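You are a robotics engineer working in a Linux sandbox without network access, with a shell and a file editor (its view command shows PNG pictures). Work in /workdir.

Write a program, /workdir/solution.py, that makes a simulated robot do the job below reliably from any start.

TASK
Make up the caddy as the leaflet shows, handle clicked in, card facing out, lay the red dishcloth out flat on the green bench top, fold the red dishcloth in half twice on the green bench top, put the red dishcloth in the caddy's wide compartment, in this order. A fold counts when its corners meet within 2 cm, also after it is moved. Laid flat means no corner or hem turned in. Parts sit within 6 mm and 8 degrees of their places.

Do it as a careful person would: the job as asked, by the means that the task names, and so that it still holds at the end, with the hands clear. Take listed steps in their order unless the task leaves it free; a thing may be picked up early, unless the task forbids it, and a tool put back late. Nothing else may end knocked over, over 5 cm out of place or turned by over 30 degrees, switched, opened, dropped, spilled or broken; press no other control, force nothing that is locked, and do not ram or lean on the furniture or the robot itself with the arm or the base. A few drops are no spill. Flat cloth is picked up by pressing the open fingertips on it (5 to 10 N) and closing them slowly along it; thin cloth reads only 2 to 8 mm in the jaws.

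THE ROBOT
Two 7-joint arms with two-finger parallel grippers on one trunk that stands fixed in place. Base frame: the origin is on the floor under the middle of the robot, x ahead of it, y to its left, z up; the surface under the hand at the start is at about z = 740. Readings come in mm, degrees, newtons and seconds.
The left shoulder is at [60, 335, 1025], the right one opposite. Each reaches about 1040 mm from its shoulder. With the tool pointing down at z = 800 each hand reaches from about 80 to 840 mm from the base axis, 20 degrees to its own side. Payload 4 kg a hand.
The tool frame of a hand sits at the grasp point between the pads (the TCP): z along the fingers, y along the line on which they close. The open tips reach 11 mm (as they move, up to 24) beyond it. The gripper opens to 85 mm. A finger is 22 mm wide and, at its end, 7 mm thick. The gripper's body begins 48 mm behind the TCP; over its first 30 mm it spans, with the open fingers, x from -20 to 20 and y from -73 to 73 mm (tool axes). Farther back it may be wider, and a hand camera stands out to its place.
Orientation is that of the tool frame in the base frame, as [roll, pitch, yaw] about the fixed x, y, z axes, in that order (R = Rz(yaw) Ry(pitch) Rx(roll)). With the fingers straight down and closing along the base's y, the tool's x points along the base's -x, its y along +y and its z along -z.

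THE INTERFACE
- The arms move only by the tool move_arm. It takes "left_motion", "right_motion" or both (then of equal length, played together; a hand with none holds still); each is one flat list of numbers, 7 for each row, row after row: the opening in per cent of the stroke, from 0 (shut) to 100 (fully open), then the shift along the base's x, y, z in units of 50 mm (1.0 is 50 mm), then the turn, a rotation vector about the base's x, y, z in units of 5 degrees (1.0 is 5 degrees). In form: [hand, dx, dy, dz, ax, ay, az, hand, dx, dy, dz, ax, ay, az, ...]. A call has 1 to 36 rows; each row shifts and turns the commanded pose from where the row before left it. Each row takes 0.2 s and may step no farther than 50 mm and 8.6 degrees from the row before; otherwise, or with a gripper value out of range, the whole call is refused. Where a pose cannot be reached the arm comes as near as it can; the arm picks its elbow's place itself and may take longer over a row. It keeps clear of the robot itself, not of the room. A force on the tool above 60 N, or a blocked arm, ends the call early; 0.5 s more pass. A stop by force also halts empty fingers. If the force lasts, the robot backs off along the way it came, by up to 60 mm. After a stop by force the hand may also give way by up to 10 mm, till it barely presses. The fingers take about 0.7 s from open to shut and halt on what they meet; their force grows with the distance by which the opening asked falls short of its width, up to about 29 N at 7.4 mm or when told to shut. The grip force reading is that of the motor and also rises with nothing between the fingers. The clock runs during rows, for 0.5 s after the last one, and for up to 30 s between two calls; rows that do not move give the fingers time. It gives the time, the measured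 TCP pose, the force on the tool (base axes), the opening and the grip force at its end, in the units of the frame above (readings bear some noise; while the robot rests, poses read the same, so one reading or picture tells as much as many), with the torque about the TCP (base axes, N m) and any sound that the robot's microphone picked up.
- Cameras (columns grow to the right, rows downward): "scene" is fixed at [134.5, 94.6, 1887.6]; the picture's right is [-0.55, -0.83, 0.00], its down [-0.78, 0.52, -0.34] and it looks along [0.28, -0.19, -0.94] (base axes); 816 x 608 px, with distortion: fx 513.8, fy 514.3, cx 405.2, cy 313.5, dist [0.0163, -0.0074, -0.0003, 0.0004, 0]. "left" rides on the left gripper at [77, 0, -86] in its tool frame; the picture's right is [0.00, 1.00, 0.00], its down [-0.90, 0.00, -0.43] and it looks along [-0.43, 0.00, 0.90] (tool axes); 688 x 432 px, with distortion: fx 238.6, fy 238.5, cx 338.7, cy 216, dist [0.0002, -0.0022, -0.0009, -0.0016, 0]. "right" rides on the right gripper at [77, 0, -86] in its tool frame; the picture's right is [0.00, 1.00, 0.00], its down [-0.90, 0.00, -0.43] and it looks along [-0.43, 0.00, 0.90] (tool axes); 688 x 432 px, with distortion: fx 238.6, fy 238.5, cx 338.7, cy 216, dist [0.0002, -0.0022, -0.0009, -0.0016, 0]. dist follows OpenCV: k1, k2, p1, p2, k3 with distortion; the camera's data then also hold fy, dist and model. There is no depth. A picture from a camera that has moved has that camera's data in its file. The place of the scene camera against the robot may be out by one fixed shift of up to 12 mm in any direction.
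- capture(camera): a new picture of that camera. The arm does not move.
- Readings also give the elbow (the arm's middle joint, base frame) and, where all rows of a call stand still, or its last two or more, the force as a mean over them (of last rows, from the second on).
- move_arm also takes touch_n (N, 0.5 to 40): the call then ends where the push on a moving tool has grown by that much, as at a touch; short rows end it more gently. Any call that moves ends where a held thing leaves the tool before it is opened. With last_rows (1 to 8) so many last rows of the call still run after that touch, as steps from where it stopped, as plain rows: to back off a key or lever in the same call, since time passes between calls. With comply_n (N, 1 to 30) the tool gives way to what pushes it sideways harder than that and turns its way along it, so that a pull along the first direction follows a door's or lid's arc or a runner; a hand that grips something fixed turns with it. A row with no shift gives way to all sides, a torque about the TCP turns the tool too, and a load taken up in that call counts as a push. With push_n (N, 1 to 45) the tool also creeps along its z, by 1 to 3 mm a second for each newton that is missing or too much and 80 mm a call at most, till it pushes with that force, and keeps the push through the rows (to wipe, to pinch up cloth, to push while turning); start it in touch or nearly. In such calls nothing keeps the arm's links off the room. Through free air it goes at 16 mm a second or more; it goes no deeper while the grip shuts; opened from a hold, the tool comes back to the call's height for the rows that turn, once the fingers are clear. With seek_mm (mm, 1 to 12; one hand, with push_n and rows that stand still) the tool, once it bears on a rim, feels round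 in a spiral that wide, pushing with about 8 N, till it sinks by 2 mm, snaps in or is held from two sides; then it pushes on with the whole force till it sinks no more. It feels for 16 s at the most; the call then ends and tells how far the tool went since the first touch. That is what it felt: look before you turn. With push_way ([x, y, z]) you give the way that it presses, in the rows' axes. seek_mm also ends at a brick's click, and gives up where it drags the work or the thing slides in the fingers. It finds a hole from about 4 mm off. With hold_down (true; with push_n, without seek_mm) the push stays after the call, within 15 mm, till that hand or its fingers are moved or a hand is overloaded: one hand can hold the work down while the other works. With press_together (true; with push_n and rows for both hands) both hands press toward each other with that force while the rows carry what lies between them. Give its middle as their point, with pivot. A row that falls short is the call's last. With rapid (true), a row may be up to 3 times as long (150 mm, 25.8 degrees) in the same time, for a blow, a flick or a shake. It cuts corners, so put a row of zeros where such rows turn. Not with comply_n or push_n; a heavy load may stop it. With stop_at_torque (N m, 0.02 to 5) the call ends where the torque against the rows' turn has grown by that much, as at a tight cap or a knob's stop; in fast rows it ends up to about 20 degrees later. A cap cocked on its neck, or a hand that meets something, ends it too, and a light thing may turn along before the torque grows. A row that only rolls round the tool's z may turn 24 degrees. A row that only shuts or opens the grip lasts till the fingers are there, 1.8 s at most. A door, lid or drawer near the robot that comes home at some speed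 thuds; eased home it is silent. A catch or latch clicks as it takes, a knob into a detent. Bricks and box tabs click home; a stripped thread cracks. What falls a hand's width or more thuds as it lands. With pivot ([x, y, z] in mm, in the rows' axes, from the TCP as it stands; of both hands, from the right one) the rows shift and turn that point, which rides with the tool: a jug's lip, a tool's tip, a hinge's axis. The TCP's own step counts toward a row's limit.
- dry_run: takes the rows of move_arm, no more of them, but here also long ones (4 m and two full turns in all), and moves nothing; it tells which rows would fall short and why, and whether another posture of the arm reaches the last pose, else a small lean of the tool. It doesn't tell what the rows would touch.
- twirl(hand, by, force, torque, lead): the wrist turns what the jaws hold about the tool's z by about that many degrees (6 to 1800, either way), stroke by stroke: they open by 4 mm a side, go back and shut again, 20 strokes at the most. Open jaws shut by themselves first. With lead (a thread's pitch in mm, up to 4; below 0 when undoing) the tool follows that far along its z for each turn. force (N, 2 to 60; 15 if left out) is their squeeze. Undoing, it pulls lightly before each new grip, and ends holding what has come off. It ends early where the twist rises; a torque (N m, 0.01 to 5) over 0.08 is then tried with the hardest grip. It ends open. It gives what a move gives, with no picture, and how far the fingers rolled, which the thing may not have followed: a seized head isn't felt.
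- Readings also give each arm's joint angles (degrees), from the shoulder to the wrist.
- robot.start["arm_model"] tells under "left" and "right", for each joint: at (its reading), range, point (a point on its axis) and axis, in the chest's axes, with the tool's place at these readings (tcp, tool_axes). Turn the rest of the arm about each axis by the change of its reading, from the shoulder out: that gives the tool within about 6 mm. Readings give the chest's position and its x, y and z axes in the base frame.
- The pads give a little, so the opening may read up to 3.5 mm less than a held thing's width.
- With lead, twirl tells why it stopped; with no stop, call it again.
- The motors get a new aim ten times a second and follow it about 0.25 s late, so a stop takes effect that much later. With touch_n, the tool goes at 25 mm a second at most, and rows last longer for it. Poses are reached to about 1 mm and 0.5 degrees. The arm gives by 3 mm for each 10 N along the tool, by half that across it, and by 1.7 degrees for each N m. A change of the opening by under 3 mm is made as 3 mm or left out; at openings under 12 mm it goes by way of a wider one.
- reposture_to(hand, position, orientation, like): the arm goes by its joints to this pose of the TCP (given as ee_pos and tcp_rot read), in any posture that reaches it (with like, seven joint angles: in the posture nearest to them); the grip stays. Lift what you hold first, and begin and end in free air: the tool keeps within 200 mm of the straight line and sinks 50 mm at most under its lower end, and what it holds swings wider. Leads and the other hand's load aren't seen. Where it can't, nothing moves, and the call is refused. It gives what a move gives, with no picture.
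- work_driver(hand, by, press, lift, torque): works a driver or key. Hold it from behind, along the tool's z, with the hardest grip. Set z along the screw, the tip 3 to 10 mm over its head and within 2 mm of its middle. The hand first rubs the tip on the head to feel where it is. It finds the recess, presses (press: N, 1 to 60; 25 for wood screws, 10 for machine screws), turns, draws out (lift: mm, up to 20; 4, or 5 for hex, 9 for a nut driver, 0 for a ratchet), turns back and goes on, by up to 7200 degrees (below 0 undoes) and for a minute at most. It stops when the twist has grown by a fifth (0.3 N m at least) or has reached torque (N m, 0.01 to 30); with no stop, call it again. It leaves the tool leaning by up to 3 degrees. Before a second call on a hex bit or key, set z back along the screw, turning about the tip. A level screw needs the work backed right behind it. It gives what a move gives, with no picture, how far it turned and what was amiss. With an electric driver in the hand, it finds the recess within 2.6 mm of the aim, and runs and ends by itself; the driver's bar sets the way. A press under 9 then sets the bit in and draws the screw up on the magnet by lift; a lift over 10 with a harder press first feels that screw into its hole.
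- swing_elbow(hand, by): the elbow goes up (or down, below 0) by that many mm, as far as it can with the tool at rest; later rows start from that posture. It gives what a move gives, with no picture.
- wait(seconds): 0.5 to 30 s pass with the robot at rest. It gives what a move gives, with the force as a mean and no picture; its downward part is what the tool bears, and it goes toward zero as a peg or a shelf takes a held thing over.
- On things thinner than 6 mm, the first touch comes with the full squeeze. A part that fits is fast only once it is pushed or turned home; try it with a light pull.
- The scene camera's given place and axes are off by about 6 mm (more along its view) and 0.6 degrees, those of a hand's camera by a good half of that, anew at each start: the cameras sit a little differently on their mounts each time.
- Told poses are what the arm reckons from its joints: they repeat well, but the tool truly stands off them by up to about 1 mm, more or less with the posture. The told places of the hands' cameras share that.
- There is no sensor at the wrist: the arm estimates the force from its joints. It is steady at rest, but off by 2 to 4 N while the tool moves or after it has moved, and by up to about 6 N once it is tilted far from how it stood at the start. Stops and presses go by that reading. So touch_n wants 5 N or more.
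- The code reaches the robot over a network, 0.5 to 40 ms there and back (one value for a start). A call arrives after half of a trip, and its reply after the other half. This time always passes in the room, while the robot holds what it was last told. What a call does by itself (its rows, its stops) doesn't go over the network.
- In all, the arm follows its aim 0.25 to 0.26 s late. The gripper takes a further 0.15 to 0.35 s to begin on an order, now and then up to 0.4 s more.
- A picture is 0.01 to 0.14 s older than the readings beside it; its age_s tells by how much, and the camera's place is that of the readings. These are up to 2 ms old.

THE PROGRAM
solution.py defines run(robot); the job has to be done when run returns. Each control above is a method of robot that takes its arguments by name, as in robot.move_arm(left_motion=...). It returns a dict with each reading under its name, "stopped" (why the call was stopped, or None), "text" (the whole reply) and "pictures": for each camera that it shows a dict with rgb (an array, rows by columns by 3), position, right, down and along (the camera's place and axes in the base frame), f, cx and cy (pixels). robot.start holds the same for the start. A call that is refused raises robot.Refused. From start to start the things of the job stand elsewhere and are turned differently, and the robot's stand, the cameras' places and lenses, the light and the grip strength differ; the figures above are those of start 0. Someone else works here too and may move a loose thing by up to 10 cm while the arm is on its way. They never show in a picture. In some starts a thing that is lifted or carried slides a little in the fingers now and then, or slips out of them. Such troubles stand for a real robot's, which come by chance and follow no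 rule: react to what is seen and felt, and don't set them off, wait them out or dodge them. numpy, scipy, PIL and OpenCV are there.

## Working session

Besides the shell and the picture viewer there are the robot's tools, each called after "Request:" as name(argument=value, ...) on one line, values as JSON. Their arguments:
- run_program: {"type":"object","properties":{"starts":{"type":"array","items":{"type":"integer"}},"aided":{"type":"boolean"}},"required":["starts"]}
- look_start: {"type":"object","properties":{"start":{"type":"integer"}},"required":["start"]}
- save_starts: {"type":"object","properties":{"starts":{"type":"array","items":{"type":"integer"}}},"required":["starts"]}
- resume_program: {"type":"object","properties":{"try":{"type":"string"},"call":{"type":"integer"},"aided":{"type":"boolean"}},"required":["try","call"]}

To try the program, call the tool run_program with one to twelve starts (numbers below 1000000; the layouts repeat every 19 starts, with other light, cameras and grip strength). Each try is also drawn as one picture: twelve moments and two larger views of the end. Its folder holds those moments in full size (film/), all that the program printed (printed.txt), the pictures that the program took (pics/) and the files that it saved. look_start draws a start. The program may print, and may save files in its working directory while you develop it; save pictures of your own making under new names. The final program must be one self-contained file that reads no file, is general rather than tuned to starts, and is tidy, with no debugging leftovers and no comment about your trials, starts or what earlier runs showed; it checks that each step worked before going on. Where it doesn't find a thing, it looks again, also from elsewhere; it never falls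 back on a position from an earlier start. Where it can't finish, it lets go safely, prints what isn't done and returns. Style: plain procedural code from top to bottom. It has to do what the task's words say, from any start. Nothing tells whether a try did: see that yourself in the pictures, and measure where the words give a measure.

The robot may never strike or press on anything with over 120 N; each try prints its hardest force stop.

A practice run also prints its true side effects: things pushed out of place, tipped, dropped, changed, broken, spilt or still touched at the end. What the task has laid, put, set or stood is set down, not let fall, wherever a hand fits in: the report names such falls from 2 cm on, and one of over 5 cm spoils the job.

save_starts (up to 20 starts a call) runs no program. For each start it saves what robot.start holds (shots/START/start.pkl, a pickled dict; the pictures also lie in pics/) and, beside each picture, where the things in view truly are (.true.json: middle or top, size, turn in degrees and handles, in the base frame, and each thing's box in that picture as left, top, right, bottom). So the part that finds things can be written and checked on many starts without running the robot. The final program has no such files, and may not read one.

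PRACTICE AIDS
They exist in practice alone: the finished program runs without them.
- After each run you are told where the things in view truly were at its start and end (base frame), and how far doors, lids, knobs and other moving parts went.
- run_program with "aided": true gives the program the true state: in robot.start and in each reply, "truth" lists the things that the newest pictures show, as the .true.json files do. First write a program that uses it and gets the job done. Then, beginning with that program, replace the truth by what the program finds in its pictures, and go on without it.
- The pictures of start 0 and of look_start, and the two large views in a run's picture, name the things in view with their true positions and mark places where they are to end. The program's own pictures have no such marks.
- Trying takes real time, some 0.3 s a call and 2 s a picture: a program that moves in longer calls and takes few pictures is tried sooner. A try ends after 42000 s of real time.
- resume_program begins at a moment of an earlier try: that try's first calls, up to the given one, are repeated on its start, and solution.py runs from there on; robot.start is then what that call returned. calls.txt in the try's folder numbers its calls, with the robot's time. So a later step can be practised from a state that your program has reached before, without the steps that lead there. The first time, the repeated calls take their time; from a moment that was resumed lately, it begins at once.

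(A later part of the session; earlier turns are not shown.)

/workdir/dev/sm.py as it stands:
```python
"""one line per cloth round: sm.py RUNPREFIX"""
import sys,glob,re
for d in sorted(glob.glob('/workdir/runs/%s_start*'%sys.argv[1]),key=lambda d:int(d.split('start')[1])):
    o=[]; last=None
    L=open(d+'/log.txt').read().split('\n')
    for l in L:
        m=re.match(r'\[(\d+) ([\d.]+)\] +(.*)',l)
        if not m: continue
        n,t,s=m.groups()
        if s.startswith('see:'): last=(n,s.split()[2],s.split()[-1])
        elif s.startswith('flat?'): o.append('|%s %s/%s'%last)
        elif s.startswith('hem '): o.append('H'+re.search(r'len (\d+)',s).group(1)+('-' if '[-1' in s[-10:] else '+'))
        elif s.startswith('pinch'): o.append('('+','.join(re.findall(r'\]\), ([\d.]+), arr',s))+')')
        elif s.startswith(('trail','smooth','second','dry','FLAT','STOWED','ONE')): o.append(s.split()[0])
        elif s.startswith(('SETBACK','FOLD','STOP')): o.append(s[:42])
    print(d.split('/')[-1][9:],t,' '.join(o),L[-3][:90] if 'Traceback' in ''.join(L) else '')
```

```bash
cd /workdir; cat src/c_camera.py src/e_assembly.py; cat dev/e18.py dev/devwrap.py dev/build.py
```

```text
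# ---------------------------------------------------------------- cameras

def take(camera):
    """A new picture, with the camera's place and axes corrected for how it sits on its mount."""
    picture = dict(state["robot"].capture(camera=camera)["pictures"][camera])
    picture["position"] = np.asarray(picture["position"], float)
    picture["axes"] = np.stack([picture[k] for k in ("right", "down", "along")], 1)
    picture["free rows"] = FINGER_ROW - 35 * (camera in state["holds"])
    return remounted(picture, state["mount"][camera])


def remounted(picture, mount):
    """The picture with its camera shifted and turned in its own axes."""
    axes = picture["axes"]
    return {**picture, "position": picture["position"] + axes @ mount[:3], "axes": axes @ turn_matrix(mount[3:])}


def project(picture, points):
    """Pixels of points in the base frame; what lies behind the camera falls far outside."""
    local = (np.asarray(points, float) - picture["position"]) @ picture["axes"]
    depth = np.maximum(local[..., 2], 1e-3)
    x, y = np.clip(local[..., 0] / depth, -3, 3), np.clip(local[..., 1] / depth, -3, 3)
    k1, k2, p1, p2, k3 = picture["dist"]
    r2 = np.minimum(x * x + y * y, 4.0)
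    gain = 1 + r2 * (k1 + r2 * (k2 + r2 * k3))
    u = picture["cx"] + picture["f"] * (x * gain + 2 * p1 * x * y + p2 * (r2 + 2 * x * x))
    v = picture["cy"] + picture["fy"] * (y * gain + p1 * (r2 + 2 * y * y) + 2 * p2 * x * y)
    return np.stack([u, v], -1)


def plan_view(picture, image, middle, half, z, step=1.0, unseen=0.0):
    """An image laid onto a level plane; rows run along y and columns along x."""
    ticks = np.arange(-half, half + step / 2, step)
    x, y = np.meshgrid(middle[0] + ticks, middle[1] + ticks)
    uv = project(picture, np.stack([x, y, np.full_like(x, z)], -1)).astype(np.float32)
    return cv2.remap(image, uv[..., 0], uv[..., 1], cv2.INTER_LINEAR, borderValue=unseen)


def view_pose(hand, target, z, yaw):
    """The pose at a height from which a point shows amid the part of the picture that the fingers leave free."""
    p = pose(target, z, nearest_yaw(hand, target, yaw, 360))
    for _ in range(6):
        p = within_reach(hand, pose(p, z, p[3]))
        camera, sight = p[:3] + tool_axes(p) @ CAMERA_IN_TOOL, tool_axes(p) @ SIGHT_IN_TOOL
        p[:2] += (target - camera - sight * (target[2] - camera[2]) / sight[2])[:2]
    return p


def look(hand, target, z, yaw):
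    go_to(hand, view_pose(hand, np.asarray(target, float), z, yaw))
    return take(hand)


# ---------------------------------------------------------------- moving the caddy

def survey(hand, name, foot, near, turn):
    """Finds a large thing from high above its side of the bench; gives its place and the picture."""
    for shift in ((0, 0), (50, 0), (-40, 80), (0, -100)):
        picture = look(hand, [*(near[:2] + shift), BENCH_Z], 1080, 180)
        place = spot(picture, name, foot, near, 220, turn)
        if place is not None:
            return place, picture
    raise Trouble(f"the {name} is not to be seen")


def slide_caddy(path, hold):
    """Slides the caddy over the bench top with the right hand, from the first place of a path to its last."""
    point, z, wide = hold
    steps = [p for a, b in zip(path, path[1:]) for p in np.linspace(a, b, 2 + int(abs(b[2] - a[2]) / 10))]
    turn = min(range(-810, 811, 180),
               key=lambda t: max(abs(p[2] + t - easy_yaw("right", on(p, point))) for p in steps))
    poses = [pose(on(p, point), z + 2, p[2] + turn) for p in steps]
    set_opening("right", min(85, wide + 25))
    go_to("right", shifted(poses[0], dz=42), 950)
    move("right", shifted(poses[0], dz=-2), touch_n=10)
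    grip("right", 0)
    print("caddy grip", width("right"), here("right") - poses[0])
    if abs(width("right") - wide) < 4:
        move("right", *poses, speed=120, turn=30)
        move("right", shifted(poses[-1], dz=-2))
    grip("right", min(85, wide + 25))
    move("right", shifted(here("right"), dz=50))
    travel("right", at_height(here("right"), 950))


def bring_caddy(goal, hold, turn_at=None):
    """Brings the caddy to a place, turning it clear of the cloth, and checks that it stands there."""
    for _ in range(4):
        caddy = state["caddy"] = locate("right", "caddy", BENCH_Z, state["caddy"])
        goal = np.append(goal[:2], caddy[2] + wrap(goal[2] - caddy[2]))
        if np.linalg.norm((goal - caddy)[:2]) < 15 and abs(goal[2] - caddy[2]) < 4:
            caddy[2] = wrap(caddy[2])
            return
        turning = turn_at is not None and abs(goal[2] - caddy[2]) > 10
        detour = [np.append(turn_at, caddy[2]), np.append(turn_at, goal[2])] if turning else []
        slide_caddy([caddy, *detour, goal], hold)
        state["caddy"] = goal
    raise Trouble("the caddy could not be moved")


def heap_edge(picture):
    """How far to the right the cloth reaches."""
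    cloth = see_cloth(picture, [state["front"] + 230, 30])
    if cloth is None:
        raise Trouble("the dishcloth is not to be seen")
    print("heap", cloth["outline"].min(0), cloth["outline"].max(0))
    state["cloth"] = cloth["middle"]
    return cloth["outline"][:, 1].min()


def set_caddy_beside_cloth(edge, yaw, hold):
    """Stands the caddy at a yaw just clear of the cloth, where the left arm reaches it; gives the cloth's edge."""
    front = state["front"]
    for _ in range(3):
        turn_at = [front + 155, min(state["caddy"][1] - 40, edge - 215)]
        bring_caddy(np.array([front + 150, edge - 180, yaw]), hold, turn_at)
        edge = heap_edge(look("right", [front + 220, edge - 130, BENCH_Z], 1080, 180))
        if edge - state["caddy"][1] > 160:
            go_to("right", rest_pose("right"))
            return edge
    raise Trouble("the dishcloth does not come clear of the caddy")


# ---------------------------------------------------------------- making up the caddy

def hold_pose(name, place, foot, lean):
    """The left hand's pose when it holds a part that stands at a place."""
    part = PARTS[name]
    xy = on(place, part["tips"])
    yaw = nearest_yaw("left", xy, place[2] + part["turn"], 360, easy_yaw("left", xy))
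    p = pose(xy, foot + part["tips"][2], yaw, -lean * heading(yaw))
    p[:3] -= TIP * tool_axes(p)[:, 2]
    return p


def home_of(name, seen=False):
    """A part's place in the caddy and the height of its foot; if seen, from a new look at what takes it."""
    base = "insert" if name in HOLES else "caddy"
    if seen:
        state[base] = locate("left", base, CADDY_Z if name in HOLES else BENCH_Z, state[base])
    home = PARTS[name]["home"]
    return np.append(on(state[base], home), state[base][2]), CADDY_Z + home[2]


def lean_for(name, place):
    """The lean of the grip that suits the arm both where the part stands and over its place in the caddy."""
    def strain(lean):
        near = stretch_of("left", hold_pose(name, place, TRAY_Z, lean))
        far = stretch_of("left", shifted(hold_pose(name, *home_of(name), lean), dz=60))
        return abs(lean - PARTS[name]["lean"]) + max(0, 250 - near) + max(0, far - 688)
    return min(range(-25, 31), key=strain)


def carry_height(name):
    return CLEAR_Z + PARTS[name]["tips"][2] + TIP


def let_go_of(name):
    grip("left", PARTS[name]["width"] + 14)
    move("left", shifted(here("left"), dz=35), speed=80)
    travel("left", at_height(here("left"), 940))


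def pick_up(name, p):
    """Grips a part and lifts it clear; tells whether it is in the jaws."""
    wide = PARTS[name]["width"]
    set_opening("left", min(85, wide + 22))
    go_to("left", shifted(p, dz=35))
    move("left", p, touch_n=8)
    grip("left", 0)
    print("grip", name, width("left"), here("left") - p)
    if abs(width("left") - wide) > 4 or width("left") < 0.3 or here("left")[2] > p[2] + 6:
        grip("left", min(85, wide + 22))
        travel("left", at_height(here("left"), 940))
        return False
    state["holds"]["left"] = wide / 3
    move("left", shifted(p, dz=35), speed=60)
    travel("left", at_height(p, carry_height(name)))
    return True


def lower_into_seat(name, p):
    """Lowers a held part into its seat, feeling round for it where it meets the rim; tells whether it went in."""
    depth = PARTS[name]["depth"]
    go_to("left", shifted(p, dz=depth + 25), carry_height(name))
    if name in HOLES:
        shifts = [d * heading(p[3] + angle) for d, angle in ((0, 0), (2, 0), (2, 180), (2, 90), (2, 270), (4, 0), (4, 180))]
    else:
        way = heading(p[3] + (0 if name in ("insert", "pad") else 90))
        shifts = [d * way for d in ((0, 2) if name == "insert" else (0, 1.5, -1.5, 3, -3))]
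    for shift in shifts:
        aim = shifted(p, shift)
        move("left", shifted(aim, dz=depth + 12), speed=60)
        move("left", shifted(aim, dz=-3), speed=15, touch_n=6)
        print("seat", name, here("left") - p, force("left"), TRUE(name))
        if here("left")[2] < p[2] + depth - 12:
            return True
        move("left", at_height(here("left"), p[2] + depth + 12), speed=60)
    return False


def click_in():
    """Pushes the handle down, harder each time, until its catches are heard to take."""
    for _ in range(4):
        if not state["clicked"]:
            move("left", shifted(here("left"), dz=-10), speed=10, touch_n=12)
            print("push", here("left"), force("left"), state["clicked"])
    return state["clicked"]


def set_back(name, p):
    go_to("left", shifted(p, dz=45), carry_height(name))
    move("left", shifted(p, dz=-2), speed=20, touch_n=6)
    let_go_of(name)


def install(name):
    """Takes a part from the tray to its place; one that slips or will not go in is found and gripped anew."""
    print("=====", name)
    x, y, turn = PARTS[name]["tray"]
    place = np.append(on(state["tray"], (x, y)), state["tray"][2] + turn)
    for _ in range(6):
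        place = locate("left", name, TRAY_Z, place)
        lean = lean_for(name, place)
        source = hold_pose(name, place, TRAY_Z, lean)
        state["clicked"] = False
        try:
            if not pick_up(name, source):
                continue
            home, foot = home_of(name, seen=True)
            if not lower_into_seat(name, hold_pose(name, home, foot, lean)) or (name == "handle" and not click_in()):
                set_back(name, source)
                continue
        except Slipped:
            print("SLIPPED", here("left"), TRUE(name))
            place[:2] += (here("left") - source)[:2]
            grip("left", PARTS[name]["width"] + 14)
            continue
        let_go_of(name)
        print("home", name, "lean", lean, TRUE(name))
        if name != "insert":
            return
        place = state["insert"] = locate("left", name, foot, home)
        if np.linalg.norm((place - home)[:2]) < 6:
            return
    raise Trouble(f"the {name} does not go into its place")


def survey_bench():
    """Finds the tray, the caddy, the bench's edges and the cloth; gives how far to the right the cloth reaches."""
    for hand in HANDS:
        ready_arm(hand)
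    state["tray"], _ = survey("left", "insert", TRAY_Z, np.array([470.0, 380.0, 0.0]), 40)
    caddy, picture = survey("right", "caddy", BENCH_Z, np.array([480.0, -230.0, 0.0]), 180)
    state["caddy"] = calibrate("right", caddy)
    picture = remounted(picture, state["mount"]["right"])
    state["front"], state["right end"] = bench_corner(picture)
    print("bench", state["front"], state["right end"])
    return heap_edge(picture)


def park_caddy(hold):
    """Stands the caddy at the right end of the bench and notes the room that is then free for the cloth."""
    go_to("left", rest_pose("left"))
    bring_caddy(np.array([state["front"] + 165, max(state["right end"] + 130, -460), 0]), hold)
    state["tray edge"] = on(state["tray"], [(95, -110), (-195, -110)])[:, 1].min()
    state["middle"] = np.array([state["front"] + 180, (state["tray edge"] + state["caddy"][1] + 135) / 2])


def make_up_caddy():
    edge = set_caddy_beside_cloth(survey_bench(), -90, BY_CHANNEL)
    state["caddy"] = calibrate("left", state["caddy"])
    for name in PARTS:
        if name == "pad":
            go_to("left", rest_pose("left"))
            set_caddy_beside_cloth(edge, 0, BY_POCKET)
        install(name)
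    park_caddy(BY_POCKET)
def dev_main(robot):
    dev_init(robot)
    edge = survey_bench()
    front = state["front"]
    bring_caddy(np.array([front + 165, min(edge - 215, state["caddy"][1] - 40), 0]), BY_CHANNEL, [front + 155, min(state["caddy"][1] - 40, edge - 215)])
    go_to("right", rest_pose("right"))
    state["caddy"] = calibrate("left", state["caddy"])
    park_caddy(BY_POCKET); print("STATE", {k: state[k] for k in ("front", "middle", "tray edge", "caddy", "mount")})
    fold_cloth()


# ======== dev ========
import time as _time, pickle as _pickle, builtins as _b, sys as _sys
np.set_printoptions(precision=1, suppress=True, linewidth=220)
_log = open("log.txt", "w")
def print(*a, **k):
    _b.print("[%d %.1f]" % (_N[0], state.get("reply", {}).get("time_s", 0)), *a, file=_log); _log.flush()
_N = [0]; _REC = []
class _Proxy:
    def __init__(s, r): s.r = r; s.start = r.start; s.Refused = r.Refused; s.truth = {t["name"]: t for t in r.start.get("truth", [])}
    def __getattr__(s, name):
        f = getattr(s.r, name)
        def call(**kw):
            out = f(**kw); _N[0] += 1
            for t in out.get("truth", []) or []: s.truth[t["name"]] = t
            rec = {k: v for k, v in out.items() if k not in ("pictures",)}
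            rec.update(call=name, n=_N[0], kw=kw, wall=_time.time(), who=[fr.f_code.co_name for fr in _frames()])
            if name == "capture":
                p = dict(out["pictures"][kw["camera"]]); cv2.imwrite("p%03d.png" % _N[0], np.ascontiguousarray(p.pop("rgb")[:, :, ::-1])); rec["pic"] = p
            with open("rec.pkl", "ab") as fh: _pickle.dump(rec, fh)
            if out.get("stopped") and "as was asked" not in out["stopped"]: print("STOP", out["stopped"][:110])
            return out
        return call
def _frames():
    f = _sys._getframe(2); o = []
    while f and len(o) < 7: o.append(f); f = f.f_back
    return o
def T(name): return state["robot"].truth.get(name)
def TC():
    c = T("red dishcloth")
    if c:
        oc = np.array(c["own_corners"]); d = [int(np.linalg.norm(oc[i] - oc[j])) for i, j in ((0, 1), (1, 2), (2, 3), (3, 0), (0, 2), (1, 3))]
        print("      cloth", " ".join("%d,%d,%d" % (x, y, z - 740) for x, y, z in oc), "d", d, "open", c["lies_open"])
def SHOW(cloth):
    if cloth is None: return print("   see: nothing")
    c = T("red dishcloth"); oc = np.array(c["own_corners"]) if c else np.zeros((4, 3))
    def who(k): d = np.linalg.norm(oc[:, :2] - k["tip"], axis=1); return "%d:%.0f/f%.0f" % (d.argmin(), d.min(), k["flaw"])
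    print("   see: area %.2f" % (cloth["area"] / SIDE ** 2), "whole" if cloth["whole"] else "CUT", [who(k) for k in cloth["all corners"]], "open", c and c["lies_open"])
def dev_init(robot):
    state.update(robot=robot, holds={}, mount={c: np.zeros(6) for c in ('left', 'right', 'scene')}, opening={h: (robot.start[h + "_width"] if robot.start[h + "_grasp_force"] < 8 else 0) for h in HANDS}); note(robot.start)
def run(robot):
    import traceback
    try: dev_main(_Proxy(robot))
    except Exception: print(traceback.format_exc()); _b.print("EXC", traceback.format_exc()[-300:])
NAMES = {"insert": "white caddy insert", "handle": "teal caddy handle", "brush": "pot brush", "tub": "scouring powder tub", "bottle": "dish gel bottle", "card": "combo price card", "pad": "green scouring pad", "caddy": "teal caddy", "tray": "caddy parts tray"}
def tplace(name):
    t = T(NAMES[name])
    if not t: return np.full(3, np.nan)
    p = np.array([*t["centre"][:2], t["yaw"]], float)
    if name == "caddy":
        w = T("caddy's wide compartment"); p[:2] = on(p, (0, -11.5))
        if w: p[:2] = (p[:2] + on(np.array([*w["top"][:2], p[2]]), (-50, 0))) / 2
    return p
def ERR(name, place):
    d = place - tplace(name); d[2] = wrap(d[2]); return d
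def TRUE(name):
    t = T(NAMES[name])
    if not t: return None
    c = tplace("caddy"); d = tplace(name) - c
    return np.array([d[:2] @ heading(c[2]), d[:2] @ heading(c[2] + 90), wrap(d[2])]), t["tilt"], t["foot_top_z"]
import sys, glob
src = ''.join(open(f).read() for f in sorted(glob.glob('/workdir/src/*.py')))
if len(sys.argv) > 1:
    src = src.replace('def run(robot):', 'def real_run(robot):') + open('/workdir/dev/devwrap.py').read() + open('/workdir/dev/common.py').read() + ''.join(open(a).read() for a in sys.argv[1:])
compile(src, 'solution.py', 'exec')
open('/workdir/solution.py', 'w').write(src)
```

```bash
cd /workdir; python dev/sm.py 026; ls runs | tail -15; ls runs/026_start0; cat dev/calls.py dev/pm.py dev/cl.py dev/v4.py
```

```text
0 312.7 |54 0.36/0.32 H223+ (3.8,4.8) |71 0.65/0.63 H260- (2.9,2.9) |87 1.04/1.0 FLAT (3.2,2.6) FOLD1 True (3.8,3.2) FOLD2 False (4.5,2.9) STOWED 
1 303.6 |66 0.35/0.32 H199+ (4.8,1.9) |85 0.67/0.64 H260- (1.6,2.9) (2.4) |107 0.61/0.55 H223+ (4.5,2.4) |124 0.92/0.88 H260- (3.2,2.9) |140 1.03/0.98 FLAT (2.9,2.9) <run_path>.Setback: the right arm did not get where it was sent
2 144.9 |54 0.30/0.27 H217+ trail (3.8) second SETBACK the right arm did not get where it STOP stopped in row 6 (right hand): the ar <run_path>.Setback: the right arm did not get where it was sent
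3 419.7 |55 0.38/0.35 H214+ (6.3,4.4) |74 0.95/0.91 H260- (2.3,2.7) |90 1.01/0.97 smooth |99 1.03/0.98 H260+ (2.3,2.7) |118 0.97/0.92 H260- (2.7,2.7) |134 1.04/0.98 FLAT (2.7,2.7) FOLD1 True (4.8,4.0) FOLD2 True (3.6,6.1) STOWED 
5 414.7 |54 0.32/0.3 H258+ (3.4,9.1) |73 1.02/0.97 smooth |84 0.95/0.88 H260- (4.2,4.2) |100 1.03/0.98 smooth |111 1.03/0.98 H260+ (3.4,2.7) |127 1.03/0.97 smooth smooth |140 1.03/0.98 H260+ (2.3,2.3) |156 1.04/0.99 smooth |163 1.04/0.99 H260+ (4.2,4.6) FLAT (2.3,0.0) (0.0) (1.1) STOP stopped in row 2 (right hand): the he <run_path>.Slipped: the fingers get no hold of the dishcloth
6 403.8 |44 0.30/0.27 H220+ trail (3.6) second (2.8) |67 0.55/0.53 H216- (2.4,3.6) |83 0.78/0.74 H260+ (2.4,8.0) |99 1.00/0.95 smooth |109 0.95/0.9 H260- (3.6,2.4) |125 1.05/0.99 FLAT (2.8,2.4) FOLD1 True (4.0,3.2) FOLD2 True (3.2,4.0) STOWED 
8 386.9 |55 0.34/0.31 H223+ (6.7,6.4) |72 0.87/0.81 H245+ (2.3,6.4) |89 1.01/0.97 smooth |99 1.03/0.98 H260- (2.3,6.4) |115 1.01/0.96 H257+ (2.3,6.4) |131 1.02/0.97 H260+ (5.2,6.4) |147 1.02/0.97 H260- (4.9,3.5) STOP stopped in row 3 (right hand): the he |164 1.03/0.97 FLAT (5.5,2.3) <run_path>.Setback: the right arm did not get where it was sent
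10 471.1 |54 0.41/0.39 H252+ (3.6,3.2) |71 0.98/0.93 smooth |78 0.98/0.94 H260- (2.8,2.8) |94 1.04/0.98 smooth |103 1.04/1.0 H260+ (2.8,2.8) |119 1.04/0.98 smooth |126 1.04/1.0 H260+ (2.8,2.4) |142 1.04/1.0 smooth |149 1.05/0.99 H260- (2.8,2.4) FLAT (2.8,2.4) FOLD1 False (3.2,2.4) ONE FOLD2 False (3.2,3.6) STOWED 
12 323.3 |55 0.35/0.32 H254+ (7.1,2.7) |72 0.97/0.92 smooth |79 0.98/0.93 H260- (8.8,2.4) |95 1.05/1.0 FLAT (2.7,2.4) FOLD1 True (4.8,4.1) FOLD2 True (3.2,4.4) STOWED 
14 367.5 |54 0.35/0.32 trail (2.8) second (5.9) |77 0.47/0.44 H181- (2.5,3.9) |93 0.62/0.59 H260+ (3.9,2.8) |109 1.02/0.96 FLAT (2.5,2.8) FOLD1 True (3.6,3.9) FOLD2 True (3.9,6.4) STOWED 
16 383.3 |54 0.35/0.32 H260+ (3.2,2.9) |71 0.52/0.5 H260- (2.5,3.2) |88 1.01/0.95 smooth |96 0.95/0.93 H260+ (2.9,2.9) |112 1.05/1.0 FLAT (2.5,2.5) FOLD1 True (3.6,4.0) FOLD2 True (4.0,4.3) STOWED 
18 331.7 |54 0.43/0.39 H226+ (6.8,0.0) (2.4) |76 0.99/0.94 smooth |83 1.00/0.95 H260- (3.2,2.7) |99 1.04/0.99 FLAT (3.2,2.7) FOLD1 True (4.3,5.1) FOLD2 True (3.5,6.5) STOWED 
024_start3
024_start8
025_start8
026_start0
026_start1
026_start10
026_start12
026_start14
026_start16
026_start18
026_start2
026_start3
026_start5
026_start6
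026_start8
calls.txt
film
film.png
log.txt
p004.png
p006.png
p008.png
p010.png
p012.png
p014.png
p016.png
p018.png
p028.png
p031.png
p033.png
p035.png
p037.png
p039.png
p042.png
p052.png
p054.png
p071.png
p087.png
p100.png
p112.png
p115.png
p125.png
p128.png
p142.png
pics
printed.txt
rec.pkl
solution.py
import sys; sys.path.insert(0,'/workdir')
from dev.viz import *
a,b=int(sys.argv[2]),int(sys.argv[3]); t=0
for r in recs(sys.argv[1]):
    if a<=r['n']<=b:
        if r['call']=='capture': print(r['n'],'cap',r['kw']['camera'],r['who'][1:3]); continue
        hs=[h for h in('left','right') if h+'_motion' in r['kw'] or r['kw'].get('hand')==h]
        print(r['n'],'%.1f'%(r['time_s']-t),[w for w in r['who'] if w not in('play','move_both','move','run','dev_main','<module>','_run_code','_run_module_code','run_path')][:2],{k:v for k,v in r['kw'].items() if 'motion' not in k},*['%s n%d %s w%.1f F%s j%s'%(h[0],len(r['kw'].get(h+'_motion',[]))//7,r[h+'_ee_pos'],r[h+'_width'],r[h+'_wrist_force'],[round(x) for x in r[h+'_joint angles']] if len(sys.argv)>4 else '') for h in hs],(r['stopped'] or '')[:50], *[l for l in r['text'].split('\n') if ':' not in l[:30] and not l.startswith('stopped') and 'allow' not in l])
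    t=r.get('time_s',t)
"""pm.py cols scale run:n[:crop] ..."""
import sys; sys.path.insert(0,'/workdir')
from dev.viz import *
ims=[]
for a in sys.argv[3:]:
    run,ns=a.split(':')[:2]; run='runs/'+run.replace('_','_start')
    for n in ns.split(','):
        im=cv2.imread('%s/p%03d.png'%(run,int(n)))
        if len(a.split(':'))>2: x0,y0,x1,y1=map(int,a.split(':')[2].split(',')); im=np.ascontiguousarray(im[y0:y1,x0:x1])
        ims.append(label(im,a.split(':')[0]+' '+n))
sheet(ims,int(sys.argv[1]),s=float(sys.argv[2]))
"""sheet of plan views of the hand pictures with true corners: cl.py run... """
import sys; sys.path.insert(0,'/workdir')
from dev.viz import *
def cloth_view(r, half=230, res=1.25):
    p=pic(r); c=tr(r,'red dishcloth')
    if not c: return label(cv2.resize(bgr(p),(int(2*half/res),)*2),str(r['n']))
    oc=np.array(c['own_corners']); m=np.array(c['centre']); im=ortho(p,m,half,res=res)
    for i,q in enumerate(oc):
        u=(int((m[1]+half-q[1])/res),int((m[0]+half-q[0])/res)); cv2.circle(im,u,3,(255,0,0),1); cv2.putText(im,'%d:%d'%(i,q[2]-740),(u[0]+4,u[1]-4),0,.4,(255,0,0),1)
    return label(im,'%s %d %.2f'%(r['file'].split('/')[-2][4:],r['n'],c['lies_open']))
if __name__=='__main__':
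    cols=int(sys.argv[1]); ims=[]
    for run in sys.argv[2:]:
        a=[cloth_view(r) for r in shots(run) if r['kw']['camera']!='scene']
        ims+=a+[a[0]*0]*(-len(a)%cols)
    sheet(ims,cols)
"""edges found in hand pictures: v4.py cols run[:n,n] ..."""
import sys; sys.path.insert(0,'/workdir')
from dev.viz import *
m=lib(); ims=[]; half,res=215,1.6
for a in sys.argv[2:]:
    run='runs/'+a.split(':')[0].replace('_','_start'); ns=[int(n) for n in a.split(':')[1].split(',')] if ':' in a else None
    for r in shots(run):
        if (r['n'] not in ns) if ns else ('view_cloth' not in r['who']): continue
        p=pic(r); t=tr(r,'red dishcloth'); mid=np.array(t['centre'][:2]); c=m.see_cloth(p,mid); im=ortho(p,mid,half,res=res)
        U=lambda q:(int((mid[1]+half-q[1])/res),int((mid[0]+half-q[0])/res))
        es=sorted(m.hems_of(c),key=lambda e:-e['worth'])
        for k,e in list(enumerate(es))[::-1]:
            col=(255,0,0) if k==0 else (0,200,255)
            cv2.line(im,*[U(q['place']) for q in e['pinches']],col,1); [cv2.line(im,U(q['place']-21*q['into']),U(q['place']+21*q['into']),col,2) for q in e['pinches']]
        for k in c['corners']: cv2.circle(im,U(k['tip']),4,(0,255,0),1)
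        ims.append(label(im,'%s %d %.2f %s'%(a.split(':')[0][3:],r['n'],t['lies_open'],[int(e['worth']) for e in es[:1]])))
sheet(ims,int(sys.argv[1]))
```

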